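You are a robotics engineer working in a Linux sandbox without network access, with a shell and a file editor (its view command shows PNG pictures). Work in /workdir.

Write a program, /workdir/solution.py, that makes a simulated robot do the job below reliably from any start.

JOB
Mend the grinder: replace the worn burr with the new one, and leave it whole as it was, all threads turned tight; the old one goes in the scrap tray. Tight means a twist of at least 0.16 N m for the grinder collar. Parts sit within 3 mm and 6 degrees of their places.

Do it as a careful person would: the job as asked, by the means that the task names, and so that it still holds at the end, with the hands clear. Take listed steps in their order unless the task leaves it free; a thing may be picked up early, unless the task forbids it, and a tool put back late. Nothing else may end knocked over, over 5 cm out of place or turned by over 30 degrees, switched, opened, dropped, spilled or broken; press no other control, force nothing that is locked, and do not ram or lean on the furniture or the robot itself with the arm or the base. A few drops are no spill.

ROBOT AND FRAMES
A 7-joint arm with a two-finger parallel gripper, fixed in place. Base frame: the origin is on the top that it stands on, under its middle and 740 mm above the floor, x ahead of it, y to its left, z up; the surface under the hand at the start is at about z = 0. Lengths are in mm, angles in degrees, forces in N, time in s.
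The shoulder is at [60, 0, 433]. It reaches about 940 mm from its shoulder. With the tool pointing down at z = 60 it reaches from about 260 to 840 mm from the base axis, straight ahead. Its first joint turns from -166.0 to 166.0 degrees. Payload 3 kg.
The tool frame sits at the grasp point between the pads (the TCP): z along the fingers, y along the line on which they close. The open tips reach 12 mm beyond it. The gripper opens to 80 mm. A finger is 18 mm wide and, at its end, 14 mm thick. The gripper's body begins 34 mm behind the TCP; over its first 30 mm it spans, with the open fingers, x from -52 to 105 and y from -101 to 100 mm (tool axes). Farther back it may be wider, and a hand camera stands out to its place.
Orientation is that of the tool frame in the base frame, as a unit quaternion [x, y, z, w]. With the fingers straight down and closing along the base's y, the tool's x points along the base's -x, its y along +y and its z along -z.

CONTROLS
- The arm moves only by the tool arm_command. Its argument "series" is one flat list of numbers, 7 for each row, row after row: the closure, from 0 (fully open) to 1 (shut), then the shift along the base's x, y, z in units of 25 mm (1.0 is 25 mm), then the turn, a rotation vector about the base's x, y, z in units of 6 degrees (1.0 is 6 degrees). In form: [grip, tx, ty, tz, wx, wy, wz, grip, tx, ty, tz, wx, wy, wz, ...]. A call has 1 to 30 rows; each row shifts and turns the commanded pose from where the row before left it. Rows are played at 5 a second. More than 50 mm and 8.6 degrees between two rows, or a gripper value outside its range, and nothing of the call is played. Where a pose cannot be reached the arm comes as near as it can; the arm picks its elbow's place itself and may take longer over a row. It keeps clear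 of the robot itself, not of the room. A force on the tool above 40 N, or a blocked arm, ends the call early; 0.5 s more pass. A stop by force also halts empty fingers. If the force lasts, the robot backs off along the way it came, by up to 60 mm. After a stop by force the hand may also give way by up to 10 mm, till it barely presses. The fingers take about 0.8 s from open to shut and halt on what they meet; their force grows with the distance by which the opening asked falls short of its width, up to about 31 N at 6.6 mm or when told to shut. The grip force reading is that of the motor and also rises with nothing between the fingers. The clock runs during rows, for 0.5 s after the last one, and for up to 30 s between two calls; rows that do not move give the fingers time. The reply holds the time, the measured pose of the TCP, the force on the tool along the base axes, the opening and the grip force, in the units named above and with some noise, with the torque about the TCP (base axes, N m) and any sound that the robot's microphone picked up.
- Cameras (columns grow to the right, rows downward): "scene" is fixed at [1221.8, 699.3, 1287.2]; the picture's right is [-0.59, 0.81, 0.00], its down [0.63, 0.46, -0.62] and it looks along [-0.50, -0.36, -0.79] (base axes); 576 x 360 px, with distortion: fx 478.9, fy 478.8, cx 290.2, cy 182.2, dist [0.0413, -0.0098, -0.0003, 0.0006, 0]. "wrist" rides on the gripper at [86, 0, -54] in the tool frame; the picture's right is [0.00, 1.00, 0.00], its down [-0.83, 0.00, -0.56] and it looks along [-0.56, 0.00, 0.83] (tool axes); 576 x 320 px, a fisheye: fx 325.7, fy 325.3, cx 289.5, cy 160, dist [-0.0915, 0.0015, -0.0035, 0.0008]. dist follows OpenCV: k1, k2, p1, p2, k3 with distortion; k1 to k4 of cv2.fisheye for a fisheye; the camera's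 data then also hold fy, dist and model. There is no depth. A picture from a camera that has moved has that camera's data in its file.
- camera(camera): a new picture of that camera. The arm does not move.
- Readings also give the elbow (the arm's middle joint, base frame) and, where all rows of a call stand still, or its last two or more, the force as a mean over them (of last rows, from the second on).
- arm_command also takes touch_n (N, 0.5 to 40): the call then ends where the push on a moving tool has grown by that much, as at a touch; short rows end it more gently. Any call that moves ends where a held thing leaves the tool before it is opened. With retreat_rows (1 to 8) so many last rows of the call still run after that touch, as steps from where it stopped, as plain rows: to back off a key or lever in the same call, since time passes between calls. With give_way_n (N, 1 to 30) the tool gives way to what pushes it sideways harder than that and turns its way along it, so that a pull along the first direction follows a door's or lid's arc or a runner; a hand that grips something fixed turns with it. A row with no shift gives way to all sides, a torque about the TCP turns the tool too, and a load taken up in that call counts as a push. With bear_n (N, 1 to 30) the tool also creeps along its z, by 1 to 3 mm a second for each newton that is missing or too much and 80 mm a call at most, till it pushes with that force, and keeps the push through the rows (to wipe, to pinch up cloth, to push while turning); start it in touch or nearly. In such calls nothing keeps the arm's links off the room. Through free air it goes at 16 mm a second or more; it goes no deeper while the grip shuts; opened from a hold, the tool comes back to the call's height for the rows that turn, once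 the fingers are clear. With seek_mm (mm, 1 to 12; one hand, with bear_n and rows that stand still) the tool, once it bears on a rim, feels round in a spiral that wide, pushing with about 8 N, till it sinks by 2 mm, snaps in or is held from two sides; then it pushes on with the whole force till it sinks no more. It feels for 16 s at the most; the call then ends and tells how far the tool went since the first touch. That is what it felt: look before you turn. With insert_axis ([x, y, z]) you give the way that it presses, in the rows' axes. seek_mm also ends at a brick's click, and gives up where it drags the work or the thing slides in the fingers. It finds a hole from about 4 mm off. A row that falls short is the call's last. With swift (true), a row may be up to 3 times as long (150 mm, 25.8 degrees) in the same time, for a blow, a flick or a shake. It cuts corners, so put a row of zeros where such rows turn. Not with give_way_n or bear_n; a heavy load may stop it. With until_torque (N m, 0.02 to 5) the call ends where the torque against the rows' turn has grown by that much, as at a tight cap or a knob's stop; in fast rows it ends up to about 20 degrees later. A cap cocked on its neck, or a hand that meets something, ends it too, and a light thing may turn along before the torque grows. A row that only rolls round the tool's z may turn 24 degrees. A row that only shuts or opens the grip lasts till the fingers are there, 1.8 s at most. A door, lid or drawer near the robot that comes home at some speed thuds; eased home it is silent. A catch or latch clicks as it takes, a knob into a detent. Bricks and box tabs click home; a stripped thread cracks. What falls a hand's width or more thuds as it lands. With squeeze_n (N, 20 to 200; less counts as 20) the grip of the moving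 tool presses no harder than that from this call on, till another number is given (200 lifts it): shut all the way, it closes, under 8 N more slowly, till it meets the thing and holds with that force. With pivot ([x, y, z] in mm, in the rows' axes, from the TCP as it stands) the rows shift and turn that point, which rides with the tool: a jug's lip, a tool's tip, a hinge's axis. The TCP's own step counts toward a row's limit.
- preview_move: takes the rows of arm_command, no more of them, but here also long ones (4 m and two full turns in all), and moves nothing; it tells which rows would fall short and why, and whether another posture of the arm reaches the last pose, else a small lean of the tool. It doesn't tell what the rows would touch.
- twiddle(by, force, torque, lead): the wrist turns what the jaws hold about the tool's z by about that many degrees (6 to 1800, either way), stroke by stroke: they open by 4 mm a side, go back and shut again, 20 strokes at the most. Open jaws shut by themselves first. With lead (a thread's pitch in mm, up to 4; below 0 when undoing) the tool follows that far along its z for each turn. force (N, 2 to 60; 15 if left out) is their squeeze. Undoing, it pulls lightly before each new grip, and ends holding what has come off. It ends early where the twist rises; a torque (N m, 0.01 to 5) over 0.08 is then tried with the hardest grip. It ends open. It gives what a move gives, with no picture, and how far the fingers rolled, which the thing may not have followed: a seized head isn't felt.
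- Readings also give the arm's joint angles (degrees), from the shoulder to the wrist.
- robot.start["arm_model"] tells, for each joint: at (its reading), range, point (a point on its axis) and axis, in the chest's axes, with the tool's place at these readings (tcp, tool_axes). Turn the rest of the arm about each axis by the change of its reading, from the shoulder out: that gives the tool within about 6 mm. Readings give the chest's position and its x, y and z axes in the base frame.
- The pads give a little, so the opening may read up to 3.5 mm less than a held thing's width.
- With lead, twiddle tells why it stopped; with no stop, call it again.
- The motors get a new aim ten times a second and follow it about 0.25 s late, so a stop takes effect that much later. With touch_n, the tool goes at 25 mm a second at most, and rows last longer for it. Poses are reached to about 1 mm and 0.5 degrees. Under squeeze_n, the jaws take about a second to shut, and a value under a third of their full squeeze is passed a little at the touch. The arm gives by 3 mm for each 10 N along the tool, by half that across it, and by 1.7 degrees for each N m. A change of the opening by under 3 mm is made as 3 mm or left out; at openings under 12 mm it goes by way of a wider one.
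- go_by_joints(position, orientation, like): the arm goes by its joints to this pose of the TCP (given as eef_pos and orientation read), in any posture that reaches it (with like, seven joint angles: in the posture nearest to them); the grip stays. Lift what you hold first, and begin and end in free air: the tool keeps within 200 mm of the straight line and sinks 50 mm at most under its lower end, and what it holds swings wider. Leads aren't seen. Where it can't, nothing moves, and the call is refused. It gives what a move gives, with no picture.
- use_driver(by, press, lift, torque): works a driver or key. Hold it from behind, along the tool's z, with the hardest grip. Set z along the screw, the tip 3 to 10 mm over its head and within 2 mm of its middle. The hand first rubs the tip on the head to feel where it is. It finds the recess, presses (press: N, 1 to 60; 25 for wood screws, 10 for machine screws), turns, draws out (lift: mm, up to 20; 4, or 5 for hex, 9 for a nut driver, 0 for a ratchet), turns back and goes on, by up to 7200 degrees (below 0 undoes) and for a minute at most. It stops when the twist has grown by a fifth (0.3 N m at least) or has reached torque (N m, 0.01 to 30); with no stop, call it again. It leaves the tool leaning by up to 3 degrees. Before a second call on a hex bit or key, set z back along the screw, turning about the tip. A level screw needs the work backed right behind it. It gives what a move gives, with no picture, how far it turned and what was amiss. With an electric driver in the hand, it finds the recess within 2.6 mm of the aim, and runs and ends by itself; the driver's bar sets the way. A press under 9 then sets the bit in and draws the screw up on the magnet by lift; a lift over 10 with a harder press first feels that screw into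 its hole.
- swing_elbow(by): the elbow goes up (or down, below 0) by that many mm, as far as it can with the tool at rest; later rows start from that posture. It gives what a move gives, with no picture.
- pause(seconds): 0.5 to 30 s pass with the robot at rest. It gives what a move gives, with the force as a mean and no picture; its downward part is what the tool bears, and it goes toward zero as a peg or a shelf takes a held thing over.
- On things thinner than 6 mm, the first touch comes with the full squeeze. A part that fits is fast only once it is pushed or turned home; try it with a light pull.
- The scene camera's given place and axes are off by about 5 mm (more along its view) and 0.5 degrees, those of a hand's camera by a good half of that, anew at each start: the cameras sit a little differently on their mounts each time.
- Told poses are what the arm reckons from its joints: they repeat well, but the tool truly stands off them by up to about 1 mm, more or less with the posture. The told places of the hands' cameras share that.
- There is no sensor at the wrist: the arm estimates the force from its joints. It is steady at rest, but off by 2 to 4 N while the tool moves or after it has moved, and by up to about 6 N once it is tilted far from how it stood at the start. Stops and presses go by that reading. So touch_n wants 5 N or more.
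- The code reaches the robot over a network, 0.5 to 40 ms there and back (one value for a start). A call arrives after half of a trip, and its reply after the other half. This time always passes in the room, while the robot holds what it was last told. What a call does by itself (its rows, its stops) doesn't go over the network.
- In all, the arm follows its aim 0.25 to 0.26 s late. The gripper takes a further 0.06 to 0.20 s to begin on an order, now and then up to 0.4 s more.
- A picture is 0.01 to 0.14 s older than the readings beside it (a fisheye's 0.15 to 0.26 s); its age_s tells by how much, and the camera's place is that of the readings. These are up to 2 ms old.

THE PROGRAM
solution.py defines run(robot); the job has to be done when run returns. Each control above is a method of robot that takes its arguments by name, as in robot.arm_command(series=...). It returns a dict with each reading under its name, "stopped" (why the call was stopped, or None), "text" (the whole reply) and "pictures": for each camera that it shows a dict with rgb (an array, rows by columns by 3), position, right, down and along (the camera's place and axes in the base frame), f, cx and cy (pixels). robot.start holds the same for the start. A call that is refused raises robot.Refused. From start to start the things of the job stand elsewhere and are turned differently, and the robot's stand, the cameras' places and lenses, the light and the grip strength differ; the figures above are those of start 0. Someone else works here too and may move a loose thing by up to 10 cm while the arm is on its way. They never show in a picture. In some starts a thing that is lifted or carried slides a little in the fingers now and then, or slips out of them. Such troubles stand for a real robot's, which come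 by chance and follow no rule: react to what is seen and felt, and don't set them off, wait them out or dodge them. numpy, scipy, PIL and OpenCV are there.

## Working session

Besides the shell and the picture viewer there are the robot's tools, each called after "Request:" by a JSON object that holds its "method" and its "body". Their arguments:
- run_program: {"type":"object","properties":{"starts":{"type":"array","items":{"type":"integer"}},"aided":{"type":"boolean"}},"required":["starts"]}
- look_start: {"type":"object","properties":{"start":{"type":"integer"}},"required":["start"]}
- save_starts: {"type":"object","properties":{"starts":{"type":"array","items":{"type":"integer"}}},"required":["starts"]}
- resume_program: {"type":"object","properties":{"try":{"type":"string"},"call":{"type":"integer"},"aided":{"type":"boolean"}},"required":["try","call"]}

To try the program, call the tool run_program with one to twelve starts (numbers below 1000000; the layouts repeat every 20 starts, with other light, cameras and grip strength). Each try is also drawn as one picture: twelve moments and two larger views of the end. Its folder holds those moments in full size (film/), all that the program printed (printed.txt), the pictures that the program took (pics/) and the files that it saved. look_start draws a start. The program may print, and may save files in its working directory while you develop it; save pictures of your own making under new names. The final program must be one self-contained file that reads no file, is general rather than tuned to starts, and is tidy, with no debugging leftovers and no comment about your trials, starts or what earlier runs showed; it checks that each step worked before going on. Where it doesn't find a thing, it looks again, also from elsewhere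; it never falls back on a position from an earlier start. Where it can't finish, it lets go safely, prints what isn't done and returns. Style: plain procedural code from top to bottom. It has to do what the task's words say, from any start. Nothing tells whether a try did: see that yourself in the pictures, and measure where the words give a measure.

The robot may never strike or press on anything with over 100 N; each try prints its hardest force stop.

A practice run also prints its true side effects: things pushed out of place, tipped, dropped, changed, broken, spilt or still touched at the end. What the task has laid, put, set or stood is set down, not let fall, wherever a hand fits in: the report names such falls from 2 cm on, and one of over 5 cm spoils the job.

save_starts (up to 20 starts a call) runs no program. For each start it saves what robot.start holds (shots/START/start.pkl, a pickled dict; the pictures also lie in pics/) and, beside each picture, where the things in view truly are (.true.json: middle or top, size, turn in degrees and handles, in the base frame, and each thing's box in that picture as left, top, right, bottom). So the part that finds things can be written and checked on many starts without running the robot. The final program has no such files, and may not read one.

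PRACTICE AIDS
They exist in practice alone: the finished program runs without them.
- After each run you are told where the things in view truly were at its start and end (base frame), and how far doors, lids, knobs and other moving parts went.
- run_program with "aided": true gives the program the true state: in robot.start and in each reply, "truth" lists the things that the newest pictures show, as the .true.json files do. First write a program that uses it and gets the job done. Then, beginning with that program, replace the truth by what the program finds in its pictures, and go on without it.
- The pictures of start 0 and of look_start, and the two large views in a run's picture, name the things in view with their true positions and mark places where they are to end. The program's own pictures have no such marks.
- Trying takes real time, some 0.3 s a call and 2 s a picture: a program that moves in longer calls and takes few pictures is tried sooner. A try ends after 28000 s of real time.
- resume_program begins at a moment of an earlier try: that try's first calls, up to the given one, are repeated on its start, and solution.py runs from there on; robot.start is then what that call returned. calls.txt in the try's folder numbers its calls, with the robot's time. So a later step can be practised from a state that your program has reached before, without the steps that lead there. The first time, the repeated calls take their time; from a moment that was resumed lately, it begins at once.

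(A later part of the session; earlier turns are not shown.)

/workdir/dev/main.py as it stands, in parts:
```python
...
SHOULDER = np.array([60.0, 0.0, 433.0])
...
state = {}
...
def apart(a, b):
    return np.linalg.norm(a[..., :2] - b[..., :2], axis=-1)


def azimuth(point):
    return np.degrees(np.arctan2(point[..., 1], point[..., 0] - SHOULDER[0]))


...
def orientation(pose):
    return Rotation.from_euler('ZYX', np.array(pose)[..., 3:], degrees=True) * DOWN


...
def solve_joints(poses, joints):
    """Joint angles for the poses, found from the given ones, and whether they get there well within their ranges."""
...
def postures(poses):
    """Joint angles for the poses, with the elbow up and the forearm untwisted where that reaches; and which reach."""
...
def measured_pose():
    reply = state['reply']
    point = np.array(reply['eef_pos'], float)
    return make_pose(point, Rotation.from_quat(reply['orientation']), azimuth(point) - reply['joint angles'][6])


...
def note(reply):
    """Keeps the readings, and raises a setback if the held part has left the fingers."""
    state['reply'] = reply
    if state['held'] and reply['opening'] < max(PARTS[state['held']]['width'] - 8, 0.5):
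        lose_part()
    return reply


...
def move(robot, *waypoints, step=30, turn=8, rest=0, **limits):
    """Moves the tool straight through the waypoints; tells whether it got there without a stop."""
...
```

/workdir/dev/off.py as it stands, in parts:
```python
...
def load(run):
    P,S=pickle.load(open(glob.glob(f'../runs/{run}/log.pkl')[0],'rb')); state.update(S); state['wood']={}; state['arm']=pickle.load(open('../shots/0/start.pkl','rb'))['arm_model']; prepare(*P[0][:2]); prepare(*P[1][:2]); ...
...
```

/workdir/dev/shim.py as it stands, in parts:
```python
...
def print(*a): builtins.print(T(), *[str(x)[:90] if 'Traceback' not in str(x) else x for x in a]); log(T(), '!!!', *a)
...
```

View /workdir/pics/m1.png

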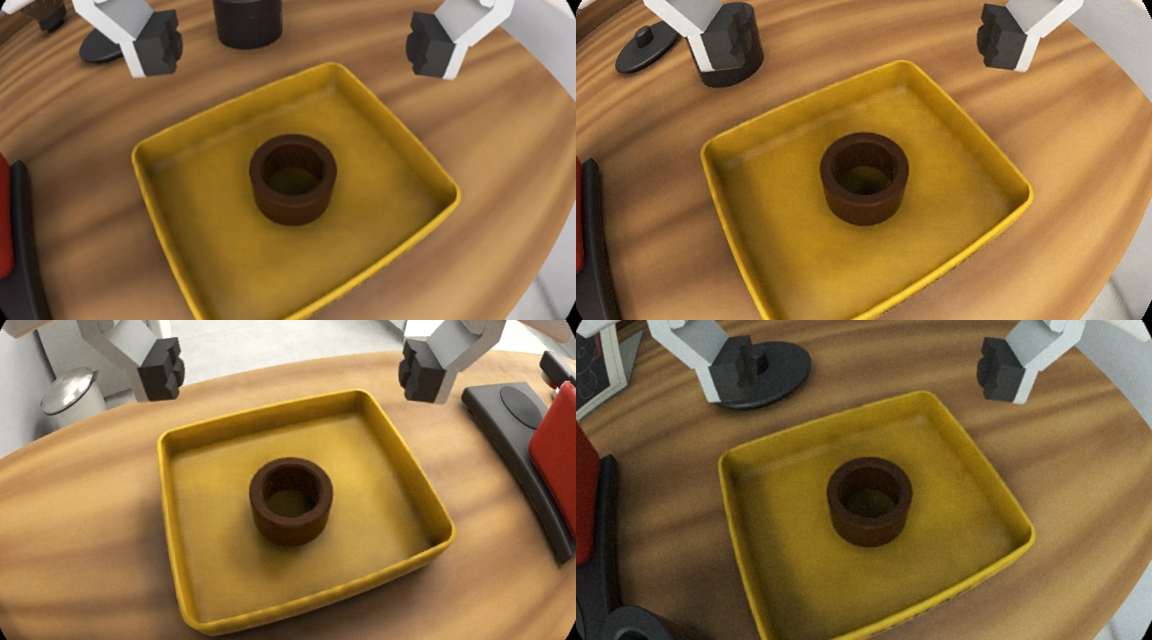

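```bash
cd /workdir/runs; for s in 17 19 4 1; do echo == $s; grep -n -B4 -m3 '!!!' 022_start$s/log.txt | grep -v "worn burr None" | cut -c1-250; done
```

```text
== 17
39-[157 316s]    down False [-0.   1.1 -0.1] F [1.3, -0.4, 0.4] yaw 115
40-[161 320s] pic 31 see new burr [219.2 445.4 105. ] lean [0. 0.] m 0.84 TRUE [219.0, 445.0] z[105.0, 129.0] tilt 0
41-[163 322s] pic 32 see new burr [219.2 445.4 105. ] lean [0. 0.] m 0.84 TRUE [219.0, 445.0] z[105.0, 129.0] tilt 0
42-[165 328s] pic 33 see ring [349.7 135.7   0. ] lean [0. 0.] m 0.84 TRUE [349.0, 135.0] z[0.0, 16.0] tilt 0
43:[169 335s] !!! the fingers did not close on the ring; trying again
--
46-[176 351s] pic 35 see ring None TRUE [431.0, 90.0] z[0.0, 16.0] tilt 0
47-[178 354s] pic 36 see ring [431.3  89.9   0. ] lean [0. 0.] m 0.77 TRUE [431.0, 90.0] z[0.0, 16.0] tilt 0
48-[181 367s] pic 37 see ring [430.7  89.8   0. ] lean [0. 0.] m 0.93 TRUE [431.0, 90.0] z[0.0, 16.0] tilt 0
49-[184 373s] grip ring [430.7  89.8  17.6 -61.4 -24.    0. ] err [ 0.6 -0.6  0.5  0.1  0.1  0.5] op 43.5 j [-118.  -52.  148.  148.   -8.  -11.  108.]
50:[187 379s] !!! the arm did not get into its posture; trying again
--
80-[272 617s] grip lid [389.  656.3  25.  123.3   0.    0. ] err [ 0.5 -0.3 -0.4  0.1  0.   0.3] op 21.1 j [ 59.  71.   6.  66.  -7.  43. -57.]
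81-[276 627s] pic 55 held lid [-0.4 -0.1 24.6] [ 0. -0.] change [ 0.  -0.1 -0. ] at [218.6 446.3 262.6] TRUE [218.0, 446.0] z[262.0, 292.0] tilt 0
82-[278 632s]    down False [0.6 0.6 0.1] F [-0.2, -0.5, 1.1] yaw 115
83-[282 637s] pic 56 see lid [219.7 446.2 224. ] lean [0. 0.] m 0.90 TRUE [220.0, 446.0] z[224.0, 253.0] tilt 0
84:[282 637s] !!! The grinder is mended.
== 19
36-[146 291s] pic 28 see seat [275.7 402.6 105. ] lean [0. 0.] m 0.87 
37-[148 294s] pic 29 see new burr [233.6 183.3   0. ] lean [0. 0.] m 0.75 TRUE [234.0, 183.0] z[0.0, 24.0] tilt 0
38-[150 300s] pic 30 see new burr [233.6 182.9   0. ] lean [0. 0.] m 0.82 TRUE [234.0, 183.0] z[0.0, 24.0] tilt 0
39-[153 306s] grip new burr [233.6 182.9  29.8 181.5 -12.    0. ] err [-0.1 -0.3  0.1 -0.   0.3  0.1] op 40.5 j [ 37.  40. -10. 156. -66. -13. -88.]
40:[156 312s] !!! the arm did not get into its posture; trying again
--
56-[202 402s] pic 40 see ring [275.1 402.4 124. ] lean [0. 0.] m 0.93 TRUE [276.0, 402.0] z[124.0, 140.0] tilt 0
57-[204 406s] pic 41 see collar [405.7 653.2   0. ] lean [0. 0.] m 0.89 TRUE [406.0, 653.0] z[0.0, 47.0] tilt 0
58-[207 412s] grip collar [405.7 653.2  39.  122.1   0.    0. ] err [-0.3 -0.5 -0.3  0.2  0.3 -0.2] op 58.0 j [ 64.  70.  -3.  66.   4.  44. -62.]
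59-    [210 415s] arm_command [405.6, 653.0, 76.8] op 19.7 F [-0.1, 2.2, 0.2] ['stopped in row 1: the held thing left the tool; the commanded pose is now the measured one']
60:[210 415s] !!! the collar slipped out of the fingers; trying again
--
75-    [251 552s] arm_command [63.7, 285.0, 173.8] op 79.9 F [-0.8, 0.6, 1.7] ['out of reach, approached as far as the arm can: row 8 (row 8: joint 4 at its end (1 is at the shoulder); short by 22.0 mm and 0.0 degrees)']
76-[252 556s] pic 50 see hopper [104.8 293.3   0. ] lean [0. 0.] m 0.83 TRUE [105.0, 293.0] z[0.0, 88.0] tilt 0
77-    [253 556s] arm_command [63.7, 285.0, 173.8] op 23.8 F [-1.0, 0.3, 1.7] ['out of reach, approached as far as the arm can: row 2 (row 2: joint 4 at its end (1 is at the shoulder); short by 31.0 mm and 0.0 degrees)']
78-    [254 557s] arm_command [63.7, 285.0, 173.8] op 23.8 F [-1.0, 0.3, 1.6] ["out of reach, approached as far as the arm can: row 1 (row 1: the arm would meet the robot's body; short by 3.0 mm and 0.0 degrees)"]
79:[256 560s] !!! the fingers did not close on the hopper; trying again
== 4
40-[152 301s] pic 31 see worn burr [478.7 526.6   4. ] lean [0. 0.] m 0.84 TRUE [480.0, 527.0] z[4.0, 28.0] tilt 0
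42-[156 307s] pic 33 see worn burr [479.  526.6   4. ] lean [0. 0.] m 0.86 TRUE [480.0, 527.0] z[4.0, 28.0] tilt 0
43:[156 307s] !!! the worn burr was not seen clearly; trying again
--
49-[169 328s] pic 39 see worn burr [478.8 526.7   4. ] lean [0. 0.] m 0.88 TRUE [480.0, 527.0] z[4.0, 28.0] tilt 0
51-[173 335s] pic 41 see worn burr [478.6 526.6   4. ] lean [0. 0.] m 0.89 TRUE [480.0, 527.0] z[4.0, 28.0] tilt 0
52:[173 335s] !!! the worn burr was not seen clearly; trying again
--
84-[265 558s] pic 63 see collar [274.3 402.7 109. ] lean [0. 0.] m 0.86 TRUE [275.0, 402.0] z[109.0, 156.0] tilt 0
85-[267 562s] swing [ 158.   10.  -49.  170.   65.    8. -101.] [ 92. -30.  -2. 163.  -2.  47. -54.]
86-[269 566s] pic 64 see hopper [ 83.4 313.5   0. ] lean [0. 0.] m 0.79 TRUE [85.0, 313.0] z[0.0, 88.0] tilt 0
87-    [271 569s] arm_command [57.7, 276.9, 103.4] op 24.0 F [1.3, -1.5, -0.4] ["out of reach, approached as far as the arm can: row 4 (row 4: the arm would meet the robot's body; short by 3.0 mm and 0.0 degrees)"]
88:[273 572s] !!! the fingers did not close on the hopper; trying again
== 1
10-[45 90s] pic 15 held hopper [ -1.8 -45.4  81.4] [0.1 0. ] change [-1.  -0.6  0. ] at [ 88.3 297.3  80.8] TRUE [89.0, 298.0] z[81.0, 171.0] tilt 1
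11-    [46 90s] arm_command [123.7, 270.1, 136.4] op 2.2 F [0.7, 2.5, -0.7] ['out of reach, approached as far as the arm can: row 8 (row 8: joint 3, 7 at its end (1 is at the shoulder); short by 5.0 mm and 0.0 degrees)']
12-    [47 93s] arm_command [123.8, 270.5, 134.1] op 2.2 F [0.2, 1.9, 0.2] ['out of reach, approached as far as the arm can: row 3 (row 3: joint 3, 7 at its end (1 is at the shoulder); short by 4.0 mm and 0.0 degrees)']
13-[48 95s]    down True [-0.3  2.4 50.3] F [-0.3, 1.9, 1.2] yaw 235
14:[48 95s] !!! the hopper did not go down into its place; trying again
--
22-[67 138s] pic 21 see hopper None TRUE [288.0, 693.0] z[0.0, 88.0] tilt 0
23-[69 144s] pic 22 see hopper [286.3 694.7   0. ] lean [0. 0.] m 0.65 TRUE [288.0, 693.0] z[0.0, 88.0] tilt 0
24-[71 148s] pic 23 see hopper None TRUE [288.0, 693.0] z[0.0, 88.0] tilt 0
25-[73 154s] pic 24 see hopper [286.5 694.6   0. ] lean [0. 0.] m 0.66 TRUE [288.0, 693.0] z[0.0, 88.0] tilt 0
26:[73 154s] !!! the hopper was not seen clearly; trying again
--
31-[84 180s] pic 29 see hopper None TRUE [288.0, 693.0] z[0.0, 88.0] tilt 0
32-[86 185s] pic 30 see hopper [286.3 694.3   0. ] lean [0. 0.] m 0.65 TRUE [288.0, 693.0] z[0.0, 88.0] tilt 0
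33-[88 190s] pic 31 see hopper None TRUE [288.0, 693.0] z[0.0, 88.0] tilt 0
34-[90 195s] pic 32 see hopper [286.2 694.7   0. ] lean [0. 0.] m 0.64 TRUE [288.0, 693.0] z[0.0, 88.0] tilt 0
35:[90 195s] !!! the hopper was not seen clearly; trying again
```

```bash
cd /workdir/dev; cat > t21.py <<'E'
from off import *
import json
state['arm']=pickle.load(open('../shots/0/start.pkl','rb'))['arm_model']
for s in range(20):
    T={}
    for f in glob.glob(f'../shots/{s}/pics/*.true.json'):
        d=json.load(open(f))
        for t in (d if isinstance(d,list) else d.get('things',d)):
            if isinstance(t,dict) and 'centre' in t: T[t['name']]=np.array(t['centre'],float)
    print(s,' | '.join('%s r%d az%d'%(n[:7],apart(T[n],SHOULDER),azimuth(T[n])) for n in T if n in('hopper lid','new burr','scrap tray') or 'leaf' in n))
print('planar map: j4/j6')
for tilt in (0,10,20,30):
  print('tilt',tilt)
  for z in (20,30,60,100,140,200,260,340):
    rho=np.arange(160,460,20.)
    poses=np.array([[60+r,0,z,0,tilt,0] for r in rho])
    j,ok=solve_joints(poses,np.tile([0,35,0,125,0,20,0.],(len(rho),1)))
    print(z,' '.join(('%3d/%3d'%(a[3],a[5]) if k else '   -   ') for a,k in zip(j,ok)))
print('   ',' '.join('%7d'%r for r in rho))
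E
python3 t21.py; grep -h "grip new burr\|see new burr" ../runs/0{15,19,21}_start15/log.txt ../runs/0{19,21}_start10/log.txt | cut -c1-200
```

```text
0 new bur r597 az25 | hopper  r440 az21 | scrap t r284 az50
1 new bur r304 az46 | hopper  r457 az61
2 new bur r259 az-62 | hopper  r440 az-38
3 new bur r784 az70 | hopper  r472 az70
4 new bur r322 az63 | hopper  r457 az61
5 new bur r301 az50 | hopper  r457 az61 | leaflet r513 az102
6 new bur r313 az43 | hopper  r445 az55 | leaflet r432 az104
7 new bur r341 az36 | hopper  r445 az55 | leaflet r471 az97
8 new bur r296 az14 | hopper  r429 az12
9 new bur r720 az-22 | hopper  r442 az-29 | leaflet r692 az-59
10 new bur r221 az-8 | hopper  r380 az13
11 new bur r593 az27 | hopper  r416 az30
12 new bur r292 az8 | hopper  r429 az12 | leaflet r449 az60
13 new bur r311 az66 | hopper  r445 az55
14 new bur r551 az30 | hopper  r416 az30
15 new bur r199 az-59 | hopper  r440 az-38 | leaflet r307 az22
16 new bur r335 az48 | hopper  r457 az61
17 new bur r726 az76 | hopper  r472 az70
18 new bur r265 az31 | hopper  r429 az12
19 new bur r308 az41 | hopper  r457 az61
planar map: j4/j6
tilt 0
20    -       -       -       -       -    164/-27 161/-24 159/-20 156/-17 153/-14 151/-11 148/ -8 144/ -5 141/ -3 138/  0
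30    -       -       -       -    167/-29 165/-26 163/-22 160/-19 157/-16 155/-13 152/-10 149/ -7 145/ -4 142/ -2 139/  0
60    -       -       -       -    170/-28 169/-22 166/-18 164/-15 161/-12 158/ -9 155/ -6 152/ -4 148/ -1 145/  0 142/  3
100    -       -       -       -    170/-26 170/-16 170/-11 168/ -8 164/ -6 161/ -3 158/ -1 155/  1 151/  3 148/  5 144/  7
140    -       -    170/  0 170/ -1 170/  2 170/  0 170/  0 170/  0 167/  1 164/  3 161/  5 157/  7 154/  9 150/ 11 147/ 13
200    -       -       -       -       -       -    170/ 50    -    170/ 15 166/ 16 163/ 17 159/ 18 156/ 19 152/ 20 148/ 22
260    -       -       -       -       -       -    170/ 80 170/ 44 170/ 30 166/ 29 163/ 29 159/ 29 156/ 30 152/ 31 148/ 31
340    -       -       -       -       -    170/ 84 170/ 61 169/ 50 165/ 48 162/ 47 159/ 46 156/ 45 152/ 45 149/ 45 145/ 45
tilt 10
20    -    170/-25 168/-20 166/-16 163/-13 161/ -9 158/ -6 155/ -3 152/  0 149/  2 146/  4 143/  7 140/ 10 136/ 12 132/ 15
30    -    170/-25 169/-19 167/-15 164/-11 162/ -8 159/ -5 156/ -2 153/  0 150/  3 147/  5 144/  8 140/ 11 137/ 13 133/ 16
60    -    170/-25 170/-16 170/-10 168/ -7 165/ -4 162/ -1 159/  1 156/  4 153/  6 150/  9 146/ 11 143/ 14 139/ 16 136/ 18
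100    -    170/-12 170/  0 170/  2 170/  2 169/  3 166/  5 163/  8 159/ 10 156/ 12 153/ 14 149/ 16 146/ 19 142/ 21 138/ 23
140    -       -       -       -    170/ 25    -    169/ 13 165/ 15 162/ 17 158/ 19 155/ 20 151/ 22 148/ 24 144/ 26 140/ 28
200    -       -       -       -       -       -    170/ 28 167/ 28 163/ 29 160/ 30 156/ 31 153/ 32 149/ 33 145/ 35 141/ 36
260    -       -       -       -    170/ 95 170/ 61 170/ 43 166/ 42 163/ 42 159/ 42 156/ 42 152/ 43 148/ 43 145/ 44 141/ 45
340    -       -    170/106 170/ 91 170/ 71 168/ 62 165/ 61 162/ 59 159/ 58 155/ 57 152/ 57 148/ 57 145/ 57 141/ 57 138/ 57
tilt 20
20 169/-10 166/ -6 164/ -2 161/  0 159/  3 156/  6 153/  9 150/ 12 147/ 15 144/ 17 140/ 20 137/ 23 133/ 25 130/ 28 126/ 30
30 170/ -8 168/ -4 165/ -1 163/  2 160/  5 157/  8 154/ 10 151/ 13 148/ 16 145/ 18 141/ 21 138/ 23 134/ 26 130/ 28 127/ 31
60 170/  0 170/  1 169/  3 166/  6 163/  9 160/ 12 157/ 14 154/ 17 150/ 19 147/ 22 144/ 24 140/ 27 136/ 29 133/ 31 129/ 34
100    -    170/ 25 170/ 17 170/ 14 166/ 16 163/ 18 160/ 21 157/ 23 153/ 25 150/ 27 146/ 29 143/ 31 139/ 33 135/ 35 131/ 38
140    -       -       -       -    169/ 25 166/ 26 162/ 28 159/ 30 155/ 31 152/ 33 148/ 35 144/ 37 141/ 38 137/ 40 133/ 42
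200    -       -       -       -       -    167/ 39 164/ 40 160/ 41 157/ 42 153/ 43 149/ 44 146/ 45 142/ 47 138/ 48 134/ 50
260    -       -    170/104 170/ 74 170/ 54 166/ 53 163/ 53 159/ 53 156/ 53 152/ 54 149/ 54 145/ 55 141/ 56 137/ 57 133/ 58
340 170/112 170/ 99 170/ 81 168/ 74 165/ 72 161/ 70 158/ 69 155/ 68 152/ 68 148/ 68 145/ 68 141/ 68 138/ 68 134/ 69 130/ 69
tilt 30
20 164/  7 161/ 10 159/ 13 156/ 16 153/ 19 150/ 22 147/ 25 144/ 27 140/ 30 137/ 32 133/ 35 130/ 37 126/ 40 122/ 42 118/ 45
30 165/  8 163/ 11 160/ 14 157/ 17 154/ 20 151/ 23 148/ 26 145/ 28 141/ 31 138/ 33 134/ 36 130/ 38 127/ 41 123/ 43 119/ 46
60 169/ 13 166/ 16 163/ 19 160/ 21 157/ 24 154/ 27 150/ 29 147/ 32 144/ 34 140/ 36 136/ 39 133/ 41 129/ 43 125/ 46 121/ 48
100 170/ 30 170/ 23 166/ 26 163/ 28 160/ 30 157/ 33 153/ 35 150/ 37 146/ 39 143/ 41 139/ 43 135/ 45 131/ 47 127/ 49 123/ 52
140    -       -    169/ 34 166/ 36 162/ 38 159/ 39 155/ 41 152/ 43 148/ 44 144/ 46 141/ 48 137/ 50 133/ 52 129/ 54 125/ 56
200    -       -       -    167/ 49 164/ 50 160/ 51 157/ 52 153/ 53 149/ 54 146/ 55 142/ 56 138/ 58 134/ 59 130/ 61 126/ 63
260 170/113    -    170/ 64 167/ 63 163/ 63 160/ 63 156/ 63 152/ 63 149/ 64 145/ 65 141/ 65 137/ 66 133/ 68 129/ 69 125/ 70
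340 170/ 92 168/ 84 165/ 82 162/ 80 159/ 79 155/ 78 152/ 78 148/ 77 145/ 77 141/ 78 138/ 78 134/ 78 130/ 79 126/ 80 122/ 81
        160     180     200     220     240     260     280     300     320     340     360     380     400     420     440
[162 288s] pic 29 see new burr [ 168.5 -178.1   -6.6] lean [-13.3  10.4] m 0.69 TRUE [160.0, -173.0] z[0.0, 24.0] tilt 0
[471 315s] pic 34 see new burr [ 161.5 -173.1   -2.8] lean [-0.   0.6] m 0.78 TRUE [160.0, -173.0] z[0.0, 24.0] tilt 0
[489 322s] grip new burr [ 161.5 -172.8   27.   -14.7   11.8   -0.5] err [ 0.3  0.1  0.6  0.1  0.1 -0.1] op 41.6 j [   2.   47.  -23.  155.  115.   17. -119.]
[509 353s] pic 38 see new burr [ 405.7 -274.6  103. ] lean [-1.2 -0.6] m 0.83 TRUE [403.0, -275.0] z[105.0, 129.0] tilt 0
[512 356s] pic 39 see new burr [ 405.5 -274.6  103. ] lean [0. 0.] m 0.78 TRUE [403.0, -275.0] z[105.0, 129.0] tilt 0
[514 358s] pic 40 see new burr [ 405.3 -275.   103. ] lean [0. 0.] m 0.80 TRUE [403.0, -275.0] z[105.0, 129.0] tilt 0
[145 286s] pic 29 see new burr [278.8 -31.8   0. ] lean [0. 0.] m 0.75 TRUE [279.0, -32.0] z[0.0, 24.0] tilt 0
[164 304s] pic 31 see new burr [340.1 -62.9   0. ] lean [0. 0.] m 0.76 TRUE [340.0, -63.0] z[0.0, 24.0] tilt 0
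[167 306s] pic 32 see new burr [339.5 -62.4   0. ] lean [0. 0.] m 0.77 TRUE [340.0, -63.0] z[0.0, 24.0] tilt 0
[171 312s] grip new burr [339.5 -62.4  28.5  47.4   0.    0. ] err [ 0.2 -0.   0.1 -0.  -0.  -0.3] op 41.4 j [   9.   40.   -6.  143.  129.    5. -172.]
[181 328s] pic 34 see new burr [429.8  89.9 105. ] lean [0. 0.] m 0.78 TRUE [430.0, 89.0] z[105.0, 129.0] tilt 0
[183 330s] pic 35 see new burr [429.7  89.5 105. ] lean [0. 0.] m 0.79 TRUE [430.0, 89.0] z[105.0, 129.0] tilt 0
[193 348s] pic 37 see new burr [429.7  89.5 105. ] lean [0. 0.] m 0.78 TRUE [430.0, 89.0] z[105.0, 129.0] tilt 0
[203 365s] pic 39 see new burr [429.6  89.6 105. ] lean [0. 0.] m 0.78 TRUE [430.0, 89.0] z[105.0, 129.0] tilt 0
[213 384s] pic 41 see new burr [429.7  89.6 105. ] lean [0. 0.] m 0.75 TRUE [430.0, 89.0] z[105.0, 129.0] tilt 0
[223 401s] pic 43 see new burr [429.6  89.5 105. ] lean [0. 0.] m 0.78 TRUE [430.0, 89.0] z[105.0, 129.0] tilt 0
[233 419s] pic 45 see new burr [429.7  89.8 105. ] lean [0. 0.] m 0.77 TRUE [430.0, 89.0] z[105.0, 129.0] tilt 0grep: ../runs/015_start15/log.txt: No such file or directory
grep: ../runs/019_start15/log.txt: No such file or directory
grep: ../runs/019_start10/log.txt: No such file or directory
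```

```bash
cd /workdir/runs; sed -n 42,56p 022_start17/log.txt | cut -c1-250; ls 022_start17; cat ../dev/tile.py
```

```text
[165 328s] pic 33 see ring [349.7 135.7   0. ] lean [0. 0.] m 0.84 TRUE [349.0, 135.0] z[0.0, 16.0] tilt 0
[169 335s] !!! the fingers did not close on the ring; trying again
[172 342s] swing [ 70.  12.  -0. 143.  -0.  25. -45.] [ 72.  -6.  -2. 140.  -0.  46. -45.]
[174 345s] pic 34 see new burr [219.3 445.2 105. ] lean [0. 0.] m 0.80 TRUE [219.0, 445.0] z[105.0, 129.0] tilt 0
[176 351s] pic 35 see ring None TRUE [431.0, 90.0] z[0.0, 16.0] tilt 0
[178 354s] pic 36 see ring [431.3  89.9   0. ] lean [0. 0.] m 0.77 TRUE [431.0, 90.0] z[0.0, 16.0] tilt 0
[181 367s] pic 37 see ring [430.7  89.8   0. ] lean [0. 0.] m 0.93 TRUE [431.0, 90.0] z[0.0, 16.0] tilt 0
[184 373s] grip ring [430.7  89.8  17.6 -61.4 -24.    0. ] err [ 0.6 -0.6  0.5  0.1  0.1  0.5] op 43.5 j [-118.  -52.  148.  148.   -8.  -11.  108.]
[187 379s] !!! the arm did not get into its posture; trying again
[191 393s] pic 38 held ring [ 8.4  0.2 16.2] [-23.2  -0. ] change [0.3 0.2 0. ] at [209.6 635.8  37.2] TRUE [209.0, 635.0] z[37.0, 53.0] tilt 1
[193 399s]    down False [0.7 0.5 0.4] F [0.9, -1.3, 0.8] yaw 227
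[198 409s] pic 39 see new burr [219.3 445.4 105. ] lean [0. 0.] m 0.84 TRUE [219.0, 445.0] z[105.0, 129.0] tilt 0
[200 414s] pic 40 see ring [208.7 635.9   0. ] lean [0. 0.] m 0.93 TRUE [209.0, 635.0] z[0.0, 16.0] tilt 0
[203 420s] grip ring [208.7 635.9  15.  241.8   0.    0. ] err [ 0.2  0.2 -0.1  0.2  0.   0. ] op 45.1 j [  64.   61.   12.   92.  -22.   30. -152.]
[207 428s] pic 41 held ring [-0.  -0.3 14.9] [0. 0.] change [ 0.2 -0.3  0. ] at [219.2 445.6 162.2] TRUE [219.0, 445.0] z[162.0, 179.0] tilt 1
calls.txt
film
film.png
log.pkl
log.txt
pics
printed.txt
solution.py
import sys, cv2, numpy as np
# tile.py out cols scale [rot] files...
out, cols, scale, rot = sys.argv[1], int(sys.argv[2]), float(sys.argv[3]), int(sys.argv[4])
ims=[]
for f in sys.argv[5:]:
    im=cv2.imread(f)
    if rot: im=im[::-1,::-1]
    im=cv2.resize(im,None,fx=scale,fy=scale,interpolation=cv2.INTER_CUBIC)
    cv2.putText(im,f.split('/')[-1][:-4],(5,20),0,0.6,(255,0,255),2)
    ims.append(im)
h=max(i.shape[0] for i in ims); w=max(i.shape[1] for i in ims)
ims=[np.pad(i,((0,h-i.shape[0]),(0,w-i.shape[1]),(0,0))) for i in ims]
while len(ims)%cols: ims.append(np.zeros_like(ims[0]))
cv2.imwrite(out,np.vstack([np.hstack(ims[i:i+cols]) for i in range(0,len(ims),cols)]))
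```

```bash
cd /workdir/runs; grep -H "grip new burr\|grip ring" 0{20,21,22}_*/log.txt | sed 's/err \[[^]]*\]//' | cut -c1-170; cd ../dev; python3 - <<'E'
import pickle
s=pickle.load(open('../shots/0/start.pkl','rb'))
print(s['arm_model'])
print(s['text'][:1500])
E
```

```text
021_start10/log.txt:[112 234s] grip ring [429.7  89.8 139.   58.7   0.    0. ]  op 44.6 j [ 28.  16. -10. 157.  19.   8. -59.]
021_start10/log.txt:[171 312s] grip new burr [339.5 -62.4  28.5  47.4   0.    0. ]  op 41.4 j [   9.   40.   -6.  143.  129.    5. -172.]
021_start14/log.txt:[108 222s] grip ring [420.3 210.6 139.   75.3   0.    0. ]  op 43.7 j [ 39.  18.  -7. 151.  11.  11. -54.]
021_start14/log.txt:[149 285s] grip new burr [535.5 279.9  29.8 195.5 -12.    0. ]  op 40.3 j [  21.   50.    8.  110.   -7.   33. -162.]
021_start14/log.txt:[166 316s] grip ring [631.3 340.3  15.  -44.2   0.    0. ]  op 45.0 j [ 51.  64. -22.  88.  36.  34.  55.]
021_start14/log.txt:[183 351s] grip ring [538.3 280.6  16.3 195.4 -12.    0. ]  op 43.7 j [   6.   55.   22.  107.  -29.   36. -148.]
021_start15/log.txt:[114 237s] grip ring [ 403.6 -276.   139.     6.2    0.     0. ]  op 44.6 j [ -2.  24. -29. 144.  40.  18. -74.]
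021_start15/log.txt:[489 322s] grip new burr [ 161.5 -172.8   27.   -14.7   11.8   -0.5]  op 41.6 j [   2.   47.  -23.  155.  115.   17. -119.]
021_start15/log.txt:[521 368s] grip ring [ 234.1 -286.    16.3  -13.7  -12.    -0. ]  op 44.6 j [ -15.   46.  -29.  144.  125.   30. -146.]
021_start3/log.txt:[108 219s] grip ring [219.6 445.4 139.  115.3   0.    0. ]  op 44.3 j [ 61.  23.   7. 141. -10.  17. -38.]
021_start3/log.txt:[266 361s] grip new burr [321.5 739.9  29.8 205.5  12.    0. ]  op 41.4 j [  56.   84.   30.   50.  -52.   49. -112.]
021_start3/log.txt:[283 388s] grip ring [248.7 636.5  15.  103.5   0.    0. ]  op 43.9 j [ 56.  64.  19.  89. -32.  33. -12.]
021_start38/log.txt:[121 241s] grip ring [481.2  90.3 139.   57.1   0.    0. ]  op 44.6 j [  8.  19.   3. 149.  -6.  12. -41.]
021_start38/log.txt:[176 337s] grip new burr [366.7  98.9  29.8   2.9 -12.    0. ]  op 41.0 j [ -54.   57.   44.  150. -132.   40.  103.]
021_start38/log.txt:[196 368s] grip ring [391.1 -60.   16.3  49.8 -12.   -0. ]  op 44.6 j [ -79.   59.   36.  141. -119.   22.   15.]
022_start10/log.txt:[117 239s] grip ring [429.6  90.1 139.   58.7   0.    0. ]  op 44.6 j [  0.  16.   9. 157. -20.   8. -30.]
022_start10/log.txt:[157 320s] grip new burr [278.3 -32.   29.8   6.7  12.    0. ]  op 40.3 j [-22.  44.  26. 156.  76. -20. -80.]
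022_start15/log.txt:[115 241s] grip ring [ 403.8 -276.2  139.     6.2    0.     0. ]  op 44.6 j [-38.  20.  -0. 147.   0.  13. -45.]
022_start16/log.txt:[113 230s] grip ring [275.5 403.1 139.  106.9   0.    0. ]  op 44.8 j [ 65.  22.  -2. 144.   3.  15. -47.]
022_start17/log.txt:[115 233s] grip ring [219.7 445.8 139.  115.3   0.    0. ]  op 44.3 j [ 70.  23.  -0. 141.  -1.  16. -44.]
022_start17/log.txt:[151 302s] grip new burr [231.8 707.3  28.5 115.3   0.    0. ]  op 40.5 j [ 77.  69.  -1.  70.   1.  42. -39.]
022_start17/log.txt:[184 373s] grip ring [430.7  89.8  17.6 -61.4 -24.    0. ]  op 43.5 j [-118.  -52.  148.  148.   -8.  -11.  108.]
022_start17/log.txt:[203 420s] grip ring [208.7 635.9  15.  241.8   0.    0. ]  op 45.1 j [  64.   61.   12.   92.  -22.   30. -152.]
022_start18/log.txt:[115 244s] grip ring [480.   89.3 139.   57.1   0.    0. ]  op 44.9 j [  3.  19.   7. 149. -11.  12. -37.]
022_start18/log.txt:[154 318s] grip new burr [287.9 137.7  29.8 106.1 -12.    0. ]  op 40.5 j [  54.   37.  -13.  151.  124.   22. -188.]
022_start18/log.txt:[173 351s] grip ring [769.1 160.1  15.   87.7   0.    0. ]  op 44.2 j [  9.  71.   5.  68.  -7.  41. -72.]
022_start19/log.txt:[115 233s] grip ring [275.4 403.3 139.  106.9   0.    0. ]  op 44.9 j [ 52.  22.   7. 144. -10.  14. -38.]
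022_start19/log.txt:[153 306s] grip new burr [233.6 182.9  29.8 181.5 -12.    0. ]  op 40.5 j [ 37.  40. -10. 156. -66. -13. -88.]
022_start19/log.txt:[172 349s] grip new burr [165.3 573.8  29.8 169.6 -12.    0. ]  op 40.5 j [  66.   51.   12.  111.    8.   20. -103.]
022_start19/log.txt:[189 379s] grip ring [145.1 712.9  15.  113.2   0.    0. ]  op 44.7 j [ 85.  69.  -3.  72.   4.  39. -32.]
022_start2/log.txt:[115 233s] grip ring [ 403.6 -276.8  139.     6.2    0.     0. ]  op 44.3 j [ -9.  23. -24. 145.  34.  16. -70.]
022_start4/log.txt:[115 237s] grip ring [275.2 403.2 139.  106.9   0.    0. ]  op 44.9 j [ 53.  22.   7. 144. -10.  15. -38.]
022_start4/log.txt:[203 384s] grip new burr [205.7 286.7  28.5 106.9   0.    0. ]  op 40.6 j [ 71.  40. -13. 156. -30. -17. -17.]
022_start4/log.txt:[220 412s] grip ring [285.6 233.8  15.   76.    0.    0. ]  op 44.9 j [ 51.  42.  -9. 154. -21. -18. -11.]
022_start6/log.txt:[118 242s] grip ring [312.1 368.  139.  100.6   0.    0. ]  op 44.6 j [ 29.  23.  21. 144. -29.  17. -24.]
022_start9/log.txt:[124 249s] grip ring [ 445.  -219.6  139.    15.3    0.     0. ]  op 44.9 j [-43.  21.  10. 146. -15.  14. -34.]
022_start9/log.txt:[347 734s] grip new burr [ 723.9 -278.9   28.5   37.2    0.     0. ]  op 41.5 j [-26.  68.   4.  73.  -5.  40. -58.]
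022_start9/log.txt:[369 773s] grip ring [ 615.8 -269.4   15.   124.1    0.     0. ]  op 44.9 j [ -40.   57.   13.  101.  -26.   25. -134.]
{'at': [43.32, -37.36, 1.99, 154.84, 1.35, 62.61, 44.28], 'range': [[-164.0, 164.0], [-99.0, 99.0], [-164.0, 164.0], [6.0, 174.0], [-164.0, 164.0], [-33.0, 179.0], [-209.0, 119.0]], 'point': [[60.0, 0.0, 0.0], [60.0, 0.0, 0.0], [-79.5, -131.6, 251.2], [-33.8, -84.5, 301.2], [236.0, 181.3, 197.1], [236.0, 181.3, 197.1], [298.9, 242.6, 90.0]], 'axis': [[0.0, 0.0, 1.0], [-0.6861, 0.7275, 0.0], [-0.4414, -0.4163, 0.7949], [-0.7058, 0.7081, -0.0211], [0.6351, 0.6193, -0.4617], [-0.6982, 0.7159, -0.0002], [-0.0011, -0.0014, -1.0]], 'slides': [False, False, False, False, False, False, False], 'tcp': [298.7, 242.4, -10.0], 'tool_axes': [[-1.0, -0.0001, 0.0012], [-0.0001, 1.0, -0.0014], [-0.0011, -0.0014, -1.0]]}
time: 0.0
eef_pos: [298.6, 242.8, 422.9]
orientation: [0.0, 1.0, -0.001, -0.001]
contact_force: [-0.4, -0.7, -0.2]
ft_torque: [0.06, -0.03, 0.02]
opening: 80.0
finger_force: 0.1
joint angles: [43.3, -37.4, 2.0, 154.8, 1.3, 62.6, 44.3]
elbow: [-33.8, -85.1, 734.1]
chest position: [-0.1, -0.1, 433.2]
chest axes: [[1.0, 0.0004, 0.0], [-0.0004, 1.0, 0.0], [0.0, 0.0, 1.0]]grep: 020_*/log.txt: No such file or directory
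```

```bash
cd /workdir/dev; cat > exp1.py <<'E'

def run(robot):
    np.set_printoptions(precision=1, suppress=True, linewidth=200)
    state.update(reply=robot.start, arm=robot.start['arm_model'], wood={}, held=None, closure=0, screwed=True)
    def P(rho, az, z, turn=0, pitch=0):
        return np.array([60 + rho * np.cos(np.radians(az)), rho * np.sin(np.radians(az)), z, az + turn, pitch, 0])
    def show(tag, goal, t):
        r = state['reply']
        extra = [l[:200] for l in r['text'].split('\n') if 'reach' in l or 'joints' in l and 'allow' not in l or 'stop' in l and 'so far' not in l]
        print(tag, 'dt %.1f' % (r['time'] - t), 'err', measured_pose() - goal, np.round(r['joint angles']), extra)
    def hop(goal):
        t = state['reply']['time']
        like = postures(goal[None])[0][0]
        try:
            note(robot.go_by_joints(position=goal[:3].tolist(), orientation=orientation(goal).as_quat().tolist(), like=like.tolist()))
            show('hop %s' % np.round(like), goal, t)
        except robot.Refused as e:
            print('refused', e)
    def rows(goal, step=20):
        t = state['reply']['time']
        move(robot, goal, step=step, rest=1)
        show('rows', goal, t)
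    hop(P(400, -25, 420, 45))
    hop(P(400, -25, 300, 45))
    hop(P(400, -40, 300, 45))
    hop(P(500, -40, 300, 45))
    hop(P(700, -40, 300, 45))
    hop(P(700, -30, 300, 45))
    hop(P(700, -55, 300, 45))
    hop(P(400, -30, 300, 135))
    hop(P(330, -30, 150, 45))
    rows(P(300, -30, 100, 45))
    rows(P(300, -30, 40, 45), 4)
    rows(P(300, -30, 100, 45), 8)
    rows(P(330, -30, 150, 45))
    hop(P(265, -30, 80, 90))
    rows(P(265, -30, 40, 90), 4)
    rows(P(265, -30, 80, 90), 4)
    hop(P(330, -30, 150, 45))
    hop(P(260, -30, 120, 0, 20))
    rows(P(200, -30, 40, 0, 20), 4)
    rows(P(200, -30, 80, 0, 20), 4)
    hop(P(330, -30, 150, 0, 20))
    hop(P(330, -30, 150, 180, -20))
    hop(P(260, -30, 100, 180, -12))
    rows(P(225, -30, 40, 180, -12), 4)
    rows(P(225, -30, 80, 180, -12), 4)
    hop(P(400, -30, 300, 45))
    hop(P(700, 80, 400, 45))
E
cat main.py exp1.py > ../solution.py
```

```text
(no output)
```

Request:
{"method": "run_program", "body": {"starts": [10], "aided": true}}

```text
start 10: the program ran to its end; ended at 69 s after 27 calls; force stops 1, the hardest at 690 N; side effects: none; picture: runs/023_start10/film.png
truly, at the start (base frame, mm): new burr middle [279.0, -32.0, 12.0], turned -158.0 degrees; bean hopper middle [430.0, 90.0, 187.0], turned 0.0 degrees; hopper lid middle [430.0, 90.0, 239.0], turned 0.0 degrees; grinder collar middle [430.0, 90.0, 133.0], turned 0.0 degrees; scrap tray top [660.0, 30.0, 4.0], turned 0.0 degrees; grinder body middle [430.0, 63.0, 64.0], turned 0.0 degrees
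truly, at the end (base frame, mm): new burr middle [279.0, -32.0, 12.0], turned -158.0 degrees; bean hopper middle [430.0, 90.0, 187.0], turned 0.0 degrees; hopper lid middle [430.0, 90.0, 239.0], turned 0.0 degrees; grinder collar middle [430.0, 90.0, 133.0], turned 0.0 degrees; scrap tray top [660.0, 30.0, 4.0], turned 0.0 degrees
  89.  -1.  57. -44.] []
hop [-55.  34.   0.  89.   0.  57. -45.] dt 1.4 err [-1.3 -0.4  0.8  0.  -0.1  0.2] [-54.  34.  -1.  89.   1.  57. -46.] []
hop [ -30.  -13.   -0.  155.    0.   38. -135.] dt 3.6 err [ 0.2 -0.2 -0.2 -0.   0.   0. ] [ -33.  -13.    3.  155.    1.   38. -136.] []
hop [-30.   9.   0. 167.   0.   5. -45.] dt 2.8 err [ 0.1  0.2  0.  -0.1 -0.1 -0.1] [-29.   9.  -1. 167.   1.   4. -46.] []
rows dt 1.4 err [ 0.4 -0.8 -0.1  0.1  0.1  0.2] [-31.  21.   1. 168.   1.  -8. -46.] []
rows dt 3.7 err [-0.   1.5  0.   0.1 -0.1 -0.1] [-30.  37.   0. 162.   1. -19. -46.] []
rows dt 2.4 err [-0.3 -0.8 -0.1  0.1 -0.1 -0.1] [-30.  21.   0. 168.   0.  -9. -46.] []
rows dt 1.3 err [0.2 0.1 0.1 0.1 0.1 0.2] [-31.   8.   1. 167.   0.   5. -45.] []
hop [ -41.   28.   16.  170.   24.  -19. -110.] dt 2.2 err [ 0.  -0.2  0.3  0.   0.1  0.1] [ -40.   28.   15.  170.   22.  -18. -108.] []
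rows dt 3.0 err [ 0.3 -0.1 -0.8 -0.2  0.1  0.1] [ -40.   39.   13.  165.   20.  -25. -108.] []
rows dt 2.9 err [ 0.1 -0.4 -0.2 -0.1 -0.4 -0.1] [ -40.   28.   14.  170.   20.  -18. -106.] []
hop [-30.   9.   0. 167.   0.   5. -45.] dt 2.2 err [ 0.2 -0.4 -0.1  0.1 -0.   0.3] [-31.   9.   1. 167.   2.   5. -46.] []
hop [-30.  12.   0. 165.   0.  23.   0.] dt 1.8 err [ 0.1 -0.1 -0.2 -0.1  0.  -0. ] [-28.  12.  -1. 165.   1.  23.  -1.] []
rows dt 5.8 err [-0.4 -0.3  0.1  0.1  0.1  0.1] [-30.  33.   0. 167.   2.   0.  -2.] []
rows dt 2.7 err [-0.5 -0.2  0.2  0.1  0.1  0.1] [-29.  21.  -0. 171.   2.   7.  -2.] []
hop [-30.  11.   0. 154.   0.  34.   0.] dt 1.4 err [-0.1 -0.9  0.3  0.1  0.1  0.1] [-28.  12.  -2. 154.   1.  34.  -1.] []
hop [ -30.   11.    0.  154.    0.   34. -180.] dt 5.0 err [ 0.  -0.4  0.3 -0.  -0.2 -0.1] [ -32.   12.    1.  154.   -0.   35. -180.] []
hop [ -30.   17.    0.  168.    0.    7. -180.] dt 1.3 err [ 0.5 -0.2  0.4 -0.   0.1 -0.1] [ -31.   17.    1.  168.   -2.    6. -178.] []
rows dt 4.4 err [-0.3  0.1 -1.2  0.1  0.   0. ] [ -30.   34.   -1.  167.   -4.  -10. -177.] []
rows dt 2.9 err [ 0.1  0.3 -0.5 -0.  -0.  -0.1] [ -30.   23.   -1.  172.   -5.   -2. -176.] []
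hop [-30. -13.  -0. 155.   0.  38. -45.] dt 3.9 err [ 0.6 -0.4  0.1 -0.1 -0.1  0.1] [-30. -13.   0. 155.   0.  38. -45.] []
hop [ 80.  29.   0.  83.   0.  69. -45.] dt 3.1 err [ 175.4 -166.4    4.     1.3   -1.1    4. ] [ 56.  12.   4. 106.   2.  65. -67.] ['stopped: the force on the tool passed its limit at 690 N (the readings are from after the stop); the commanded pose is now the measured one']
```

```bash
cd /workdir/dev; python3 - <<'E'
s=open('exp1.py').read()
s=s[:s.index("    hop(P(400, -25, 420, 45))")]
s+='''    def elbow(by=300):
        t = state['reply']['time']; goal = measured_pose(); e = state['reply']['elbow']
        try:
            note(robot.swing_elbow(by=by))
            show('elbow %s -> %s' % (e, state['reply']['elbow']), goal, t)
            print('      ', [l for l in state['reply']['text'].split('\\n') if 'elbow' in l and not l.startswith('elbow')])
        except robot.Refused as e:
            print('refused', e)
    def arc(rho, a, b, z, turn=45):
        t = state['reply']['time']
        move(robot, *[P(rho, az, z, turn) for az in np.linspace(a, b, 8)], rest=1)
        show('arc', P(rho, b, z, turn), t)
    az = azimuth(measured_pose())
    rows(P(400, az, 420, 45))
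    arc(400, az, -40, 420)
    elbow()
    rows(P(400, -40, 300, 45))
    arc(400, -40, 20, 330)
    elbow()
    elbow()
    arc(400, 20, -40, 330)
    rows(P(400, -40, 180, 45))
    elbow(100)
    arc(600, -40, -40, 180)
    arc(600, -40, -20, 180)
    elbow()
    arc(340, -20, -20, 300)
    arc(340, -20, -50, 300)
    rows(P(340, -50, 200, 45))
    elbow()
    rows(P(340, -50, 60, 45))
    arc(340, -50, -35, 60)
    elbow()
    rows(P(340, -35, 200, 45))
    elbow()
'''
open('exp2.py','w').write(s)
E
cat main.py exp2.py > ../solution.py
```

```text
(no output)
```

Request:
{"method": "run_program", "body": {"starts": [10], "aided": true}}

```text
start 10: the program ran to its end; ended at 46 s after 22 calls; force stops 0; side effects: none; picture: runs/024_start10/film.png
truly, at the start (base frame, mm): new burr middle [279.0, -32.0, 12.0], turned -158.0 degrees; bean hopper middle [430.0, 90.0, 187.0], turned 0.0 degrees; hopper lid middle [430.0, 90.0, 239.0], turned 0.0 degrees; grinder collar middle [430.0, 90.0, 133.0], turned 0.0 degrees; scrap tray top [660.0, 30.0, 4.0], turned 0.0 degrees; grinder body middle [430.0, 63.0, 64.0], turned 0.0 degrees
truly, at the end (base frame, mm): new burr middle [279.0, -32.0, 12.0], turned -158.0 degrees; bean hopper middle [430.0, 90.0, 187.0], turned 0.0 degrees; hopper lid middle [430.0, 90.0, 239.0], turned 0.0 degrees; grinder collar middle [430.0, 90.0, 133.0], turned 0.0 degrees; scrap tray top [660.0, 30.0, 4.0], turned 0.0 degrees; grinder body middle [430.0, 63.0, 64.0], turned 0.0 degrees; scrap tray middle [660.0, 30.0, 14.0], turned 0.0 degrees
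, approached as far as the arm can: row 1']
       []
rows dt 2.0 err [-0.4 -0.6  0.6 -0.2  0.1 -0.1] [ -9. -15. -32. 154. -13.  39. -36.] []
arc dt 3.7 err [-0.2  1.1 -0.5  0.2 -0.3  0.1] [ 25. -17.  -5. 153.  -2.  43. -44.] []
elbow [52.0, -11.9, 758.9] -> [52.0, -11.9, 758.9] dt 0.9 err [ 0.1 -0.3  0.1 -0.2 -0.1  0.1] [ 25. -17.  -5. 153.  -2.  43. -44.] ['out of reach, approached as far as the arm can: row 1']
       []
elbow [52.0, -11.9, 758.9] -> [52.0, -11.9, 758.9] dt 0.8 err [ 0.   0.  -0.1  0.   0.   0. ] [ 25. -17.  -5. 153.  -2.  43. -44.] ['out of reach, approached as far as the arm can: row 1']
       []
arc dt 3.7 err [ 0.4 -0.8  0.4  0.3 -0.   0.2] [-11. -19. -30. 153. -13.  45. -36.] []
rows dt 2.4 err [ 0.3  0.2 -0.5 -0.1 -0.2 -0.1] [ -9.  10. -28. 155.  16.  16. -57.] []
elbow [178.0, -57.0, 732.0] -> [178.0, -57.0, 732.0] dt 0.8 err [-0.1  0.1  0.1 -0.   0.1  0. ] [ -9.  10. -28. 155.  16.  16. -57.] ['out of reach, approached as far as the arm can: row 1']
       []
arc dt 3.5 err [ 0.1 -0.2  0.8 -0.1 -0.   0.1] [-16.  34. -24. 115.  22.  36. -60.] []
arc dt 2.4 err [ 0.8  0.1 -0.2 -0.   0.4 -0.1] [ -3.  32. -17. 115.  15.  35. -55.] []
elbow [294.0, -35.9, 658.2] -> [294.0, -35.9, 658.2] dt 0.8 err [ 0.   0.   0.   0.  -0.1  0.1] [ -3.  32. -17. 115.  15.  35. -55.] ['out of reach, approached as far as the arm can: row 1']
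       []
arc dt 4.1 err [-0.3 -0.4 -0.9 -0.  -0.2 -0.2] [  0. -26. -24. 165. -16.  40. -34.] []
arc dt 2.4 err [-0.1  0.9  0.8  0.2  0.1 -0. ] [-21. -28. -33. 164. -22.  42. -29.] []
rows dt 1.9 err [ 0.1  0.1 -0.4 -0.2 -0.1  0.5] [-11.  -4. -42. 167.  -8.  17. -40.] []
elbow [90.0, -61.0, 751.9] -> [90.0, -61.0, 751.9] dt 0.9 err [0.  0.  0.1 0.  0.  0. ] [-11.  -4. -42. 167.  -8.  17. -40.] ['out of reach, approached as far as the arm can: row 1']
       []
rows dt 2.1 err [-0.1 -0.2 -0.6 -0.  -0.  -0.3] [-54.  34.  15. 152.  60. -10. -96.] []
arc dt 2.3 err [-0.4  0.2  0.3 -0.2  0.2 -0.1] [-37.  33.  13. 152.  58.  -9. -93.] []
elbow [263.0, -129.0, 654.0] -> [259.1, -129.9, 657.0] dt 1.5 err [ 0.7 -0.1  0.2  0.   0.   0. ] [-37.  32.  11. 155.  41.  -9. -79.] ['out of reach, approached as far as the arm can: row 1']
       []
rows dt 2.1 err [ 0.1  0.5 -0.4  0.3  0.1 -0.1] [  3.  -4. -40. 167.  -9.  16. -39.] []
elbow [105.1, -51.0, 752.0] -> [105.9, -51.0, 752.1] dt 0.8 err [ 0.2 -0.1 -0.1  0.   0.   0. ] [  3.  -4. -40. 167.  -9.  16. -39.] ['out of reach, approached as far as the arm can: row 1']
       []
```

```bash
cd /workdir/runs; cat 024_start10/printed.txt | cut -c1-220
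```

```text
rows dt 2.1 err [0.5 0.2 0.4 0.1 0.1 0.1] [ 34. -27. -23. 146. -12.  60. -35.] []
arc dt 3.8 err [-1.3 -0.6 -0.1 -0.2  0.  -0.1] [  4. -34. -41. 145. -24.  64. -25.] []
elbow [-58.8, -63.0, 730.8] -> [-31.9, -21.0, 746.2] dt 1.1 err [ 0.5  0.4 -0.2  0.1  0.   0. ] [-11. -28. -27. 146. -15.  61. -33.] ['out of reach, approached as far as the arm can: row 1']
       []
rows dt 2.0 err [-0.4 -0.6  0.6 -0.2  0.1 -0.1] [ -9. -15. -32. 154. -13.  39. -36.] []
arc dt 3.7 err [-0.2  1.1 -0.5  0.2 -0.3  0.1] [ 25. -17.  -5. 153.  -2.  43. -44.] []
elbow [52.0, -11.9, 758.9] -> [52.0, -11.9, 758.9] dt 0.9 err [ 0.1 -0.3  0.1 -0.2 -0.1  0.1] [ 25. -17.  -5. 153.  -2.  43. -44.] ['out of reach, approached as far as the arm can: row 1']
       []
elbow [52.0, -11.9, 758.9] -> [52.0, -11.9, 758.9] dt 0.8 err [ 0.   0.  -0.1  0.   0.   0. ] [ 25. -17.  -5. 153.  -2.  43. -44.] ['out of reach, approached as far as the arm can: row 1']
       []
arc dt 3.7 err [ 0.4 -0.8  0.4  0.3 -0.   0.2] [-11. -19. -30. 153. -13.  45. -36.] []
rows dt 2.4 err [ 0.3  0.2 -0.5 -0.1 -0.2 -0.1] [ -9.  10. -28. 155.  16.  16. -57.] []
elbow [178.0, -57.0, 732.0] -> [178.0, -57.0, 732.0] dt 0.8 err [-0.1  0.1  0.1 -0.   0.1  0. ] [ -9.  10. -28. 155.  16.  16. -57.] ['out of reach, approached as far as the arm can: row 1']
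       []
arc dt 3.5 err [ 0.1 -0.2  0.8 -0.1 -0.   0.1] [-16.  34. -24. 115.  22.  36. -60.] []
arc dt 2.4 err [ 0.8  0.1 -0.2 -0.   0.4 -0.1] [ -3.  32. -17. 115.  15.  35. -55.] []
elbow [294.0, -35.9, 658.2] -> [294.0, -35.9, 658.2] dt 0.8 err [ 0.   0.   0.   0.  -0.1  0.1] [ -3.  32. -17. 115.  15.  35. -55.] ['out of reach, approached as far as the arm can: row 1']
       []
arc dt 4.1 err [-0.3 -0.4 -0.9 -0.  -0.2 -0.2] [  0. -26. -24. 165. -16.  40. -34.] []
arc dt 2.4 err [-0.1  0.9  0.8  0.2  0.1 -0. ] [-21. -28. -33. 164. -22.  42. -29.] []
rows dt 1.9 err [ 0.1  0.1 -0.4 -0.2 -0.1  0.5] [-11.  -4. -42. 167.  -8.  17. -40.] []
elbow [90.0, -61.0, 751.9] -> [90.0, -61.0, 751.9] dt 0.9 err [0.  0.  0.1 0.  0.  0. ] [-11.  -4. -42. 167.  -8.  17. -40.] ['out of reach, approached as far as the arm can: row 1']
       []
rows dt 2.1 err [-0.1 -0.2 -0.6 -0.  -0.  -0.3] [-54.  34.  15. 152.  60. -10. -96.] []
arc dt 2.3 err [-0.4  0.2  0.3 -0.2  0.2 -0.1] [-37.  33.  13. 152.  58.  -9. -93.] []
elbow [263.0, -129.0, 654.0] -> [259.1, -129.9, 657.0] dt 1.5 err [ 0.7 -0.1  0.2  0.   0.   0. ] [-37.  32.  11. 155.  41.  -9. -79.] ['out of reach, approached as far as the arm can: row 1']
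       []
rows dt 2.1 err [ 0.1  0.5 -0.4  0.3  0.1 -0.1] [  3.  -4. -40. 167.  -9.  16. -39.] []
elbow [105.1, -51.0, 752.0] -> [105.9, -51.0, 752.1] dt 0.8 err [ 0.2 -0.1 -0.1  0.   0.   0. ] [  3.  -4. -40. 167.  -9.  16. -39.] ['out of reach, approached as far as the arm can: row 1']
       []
```

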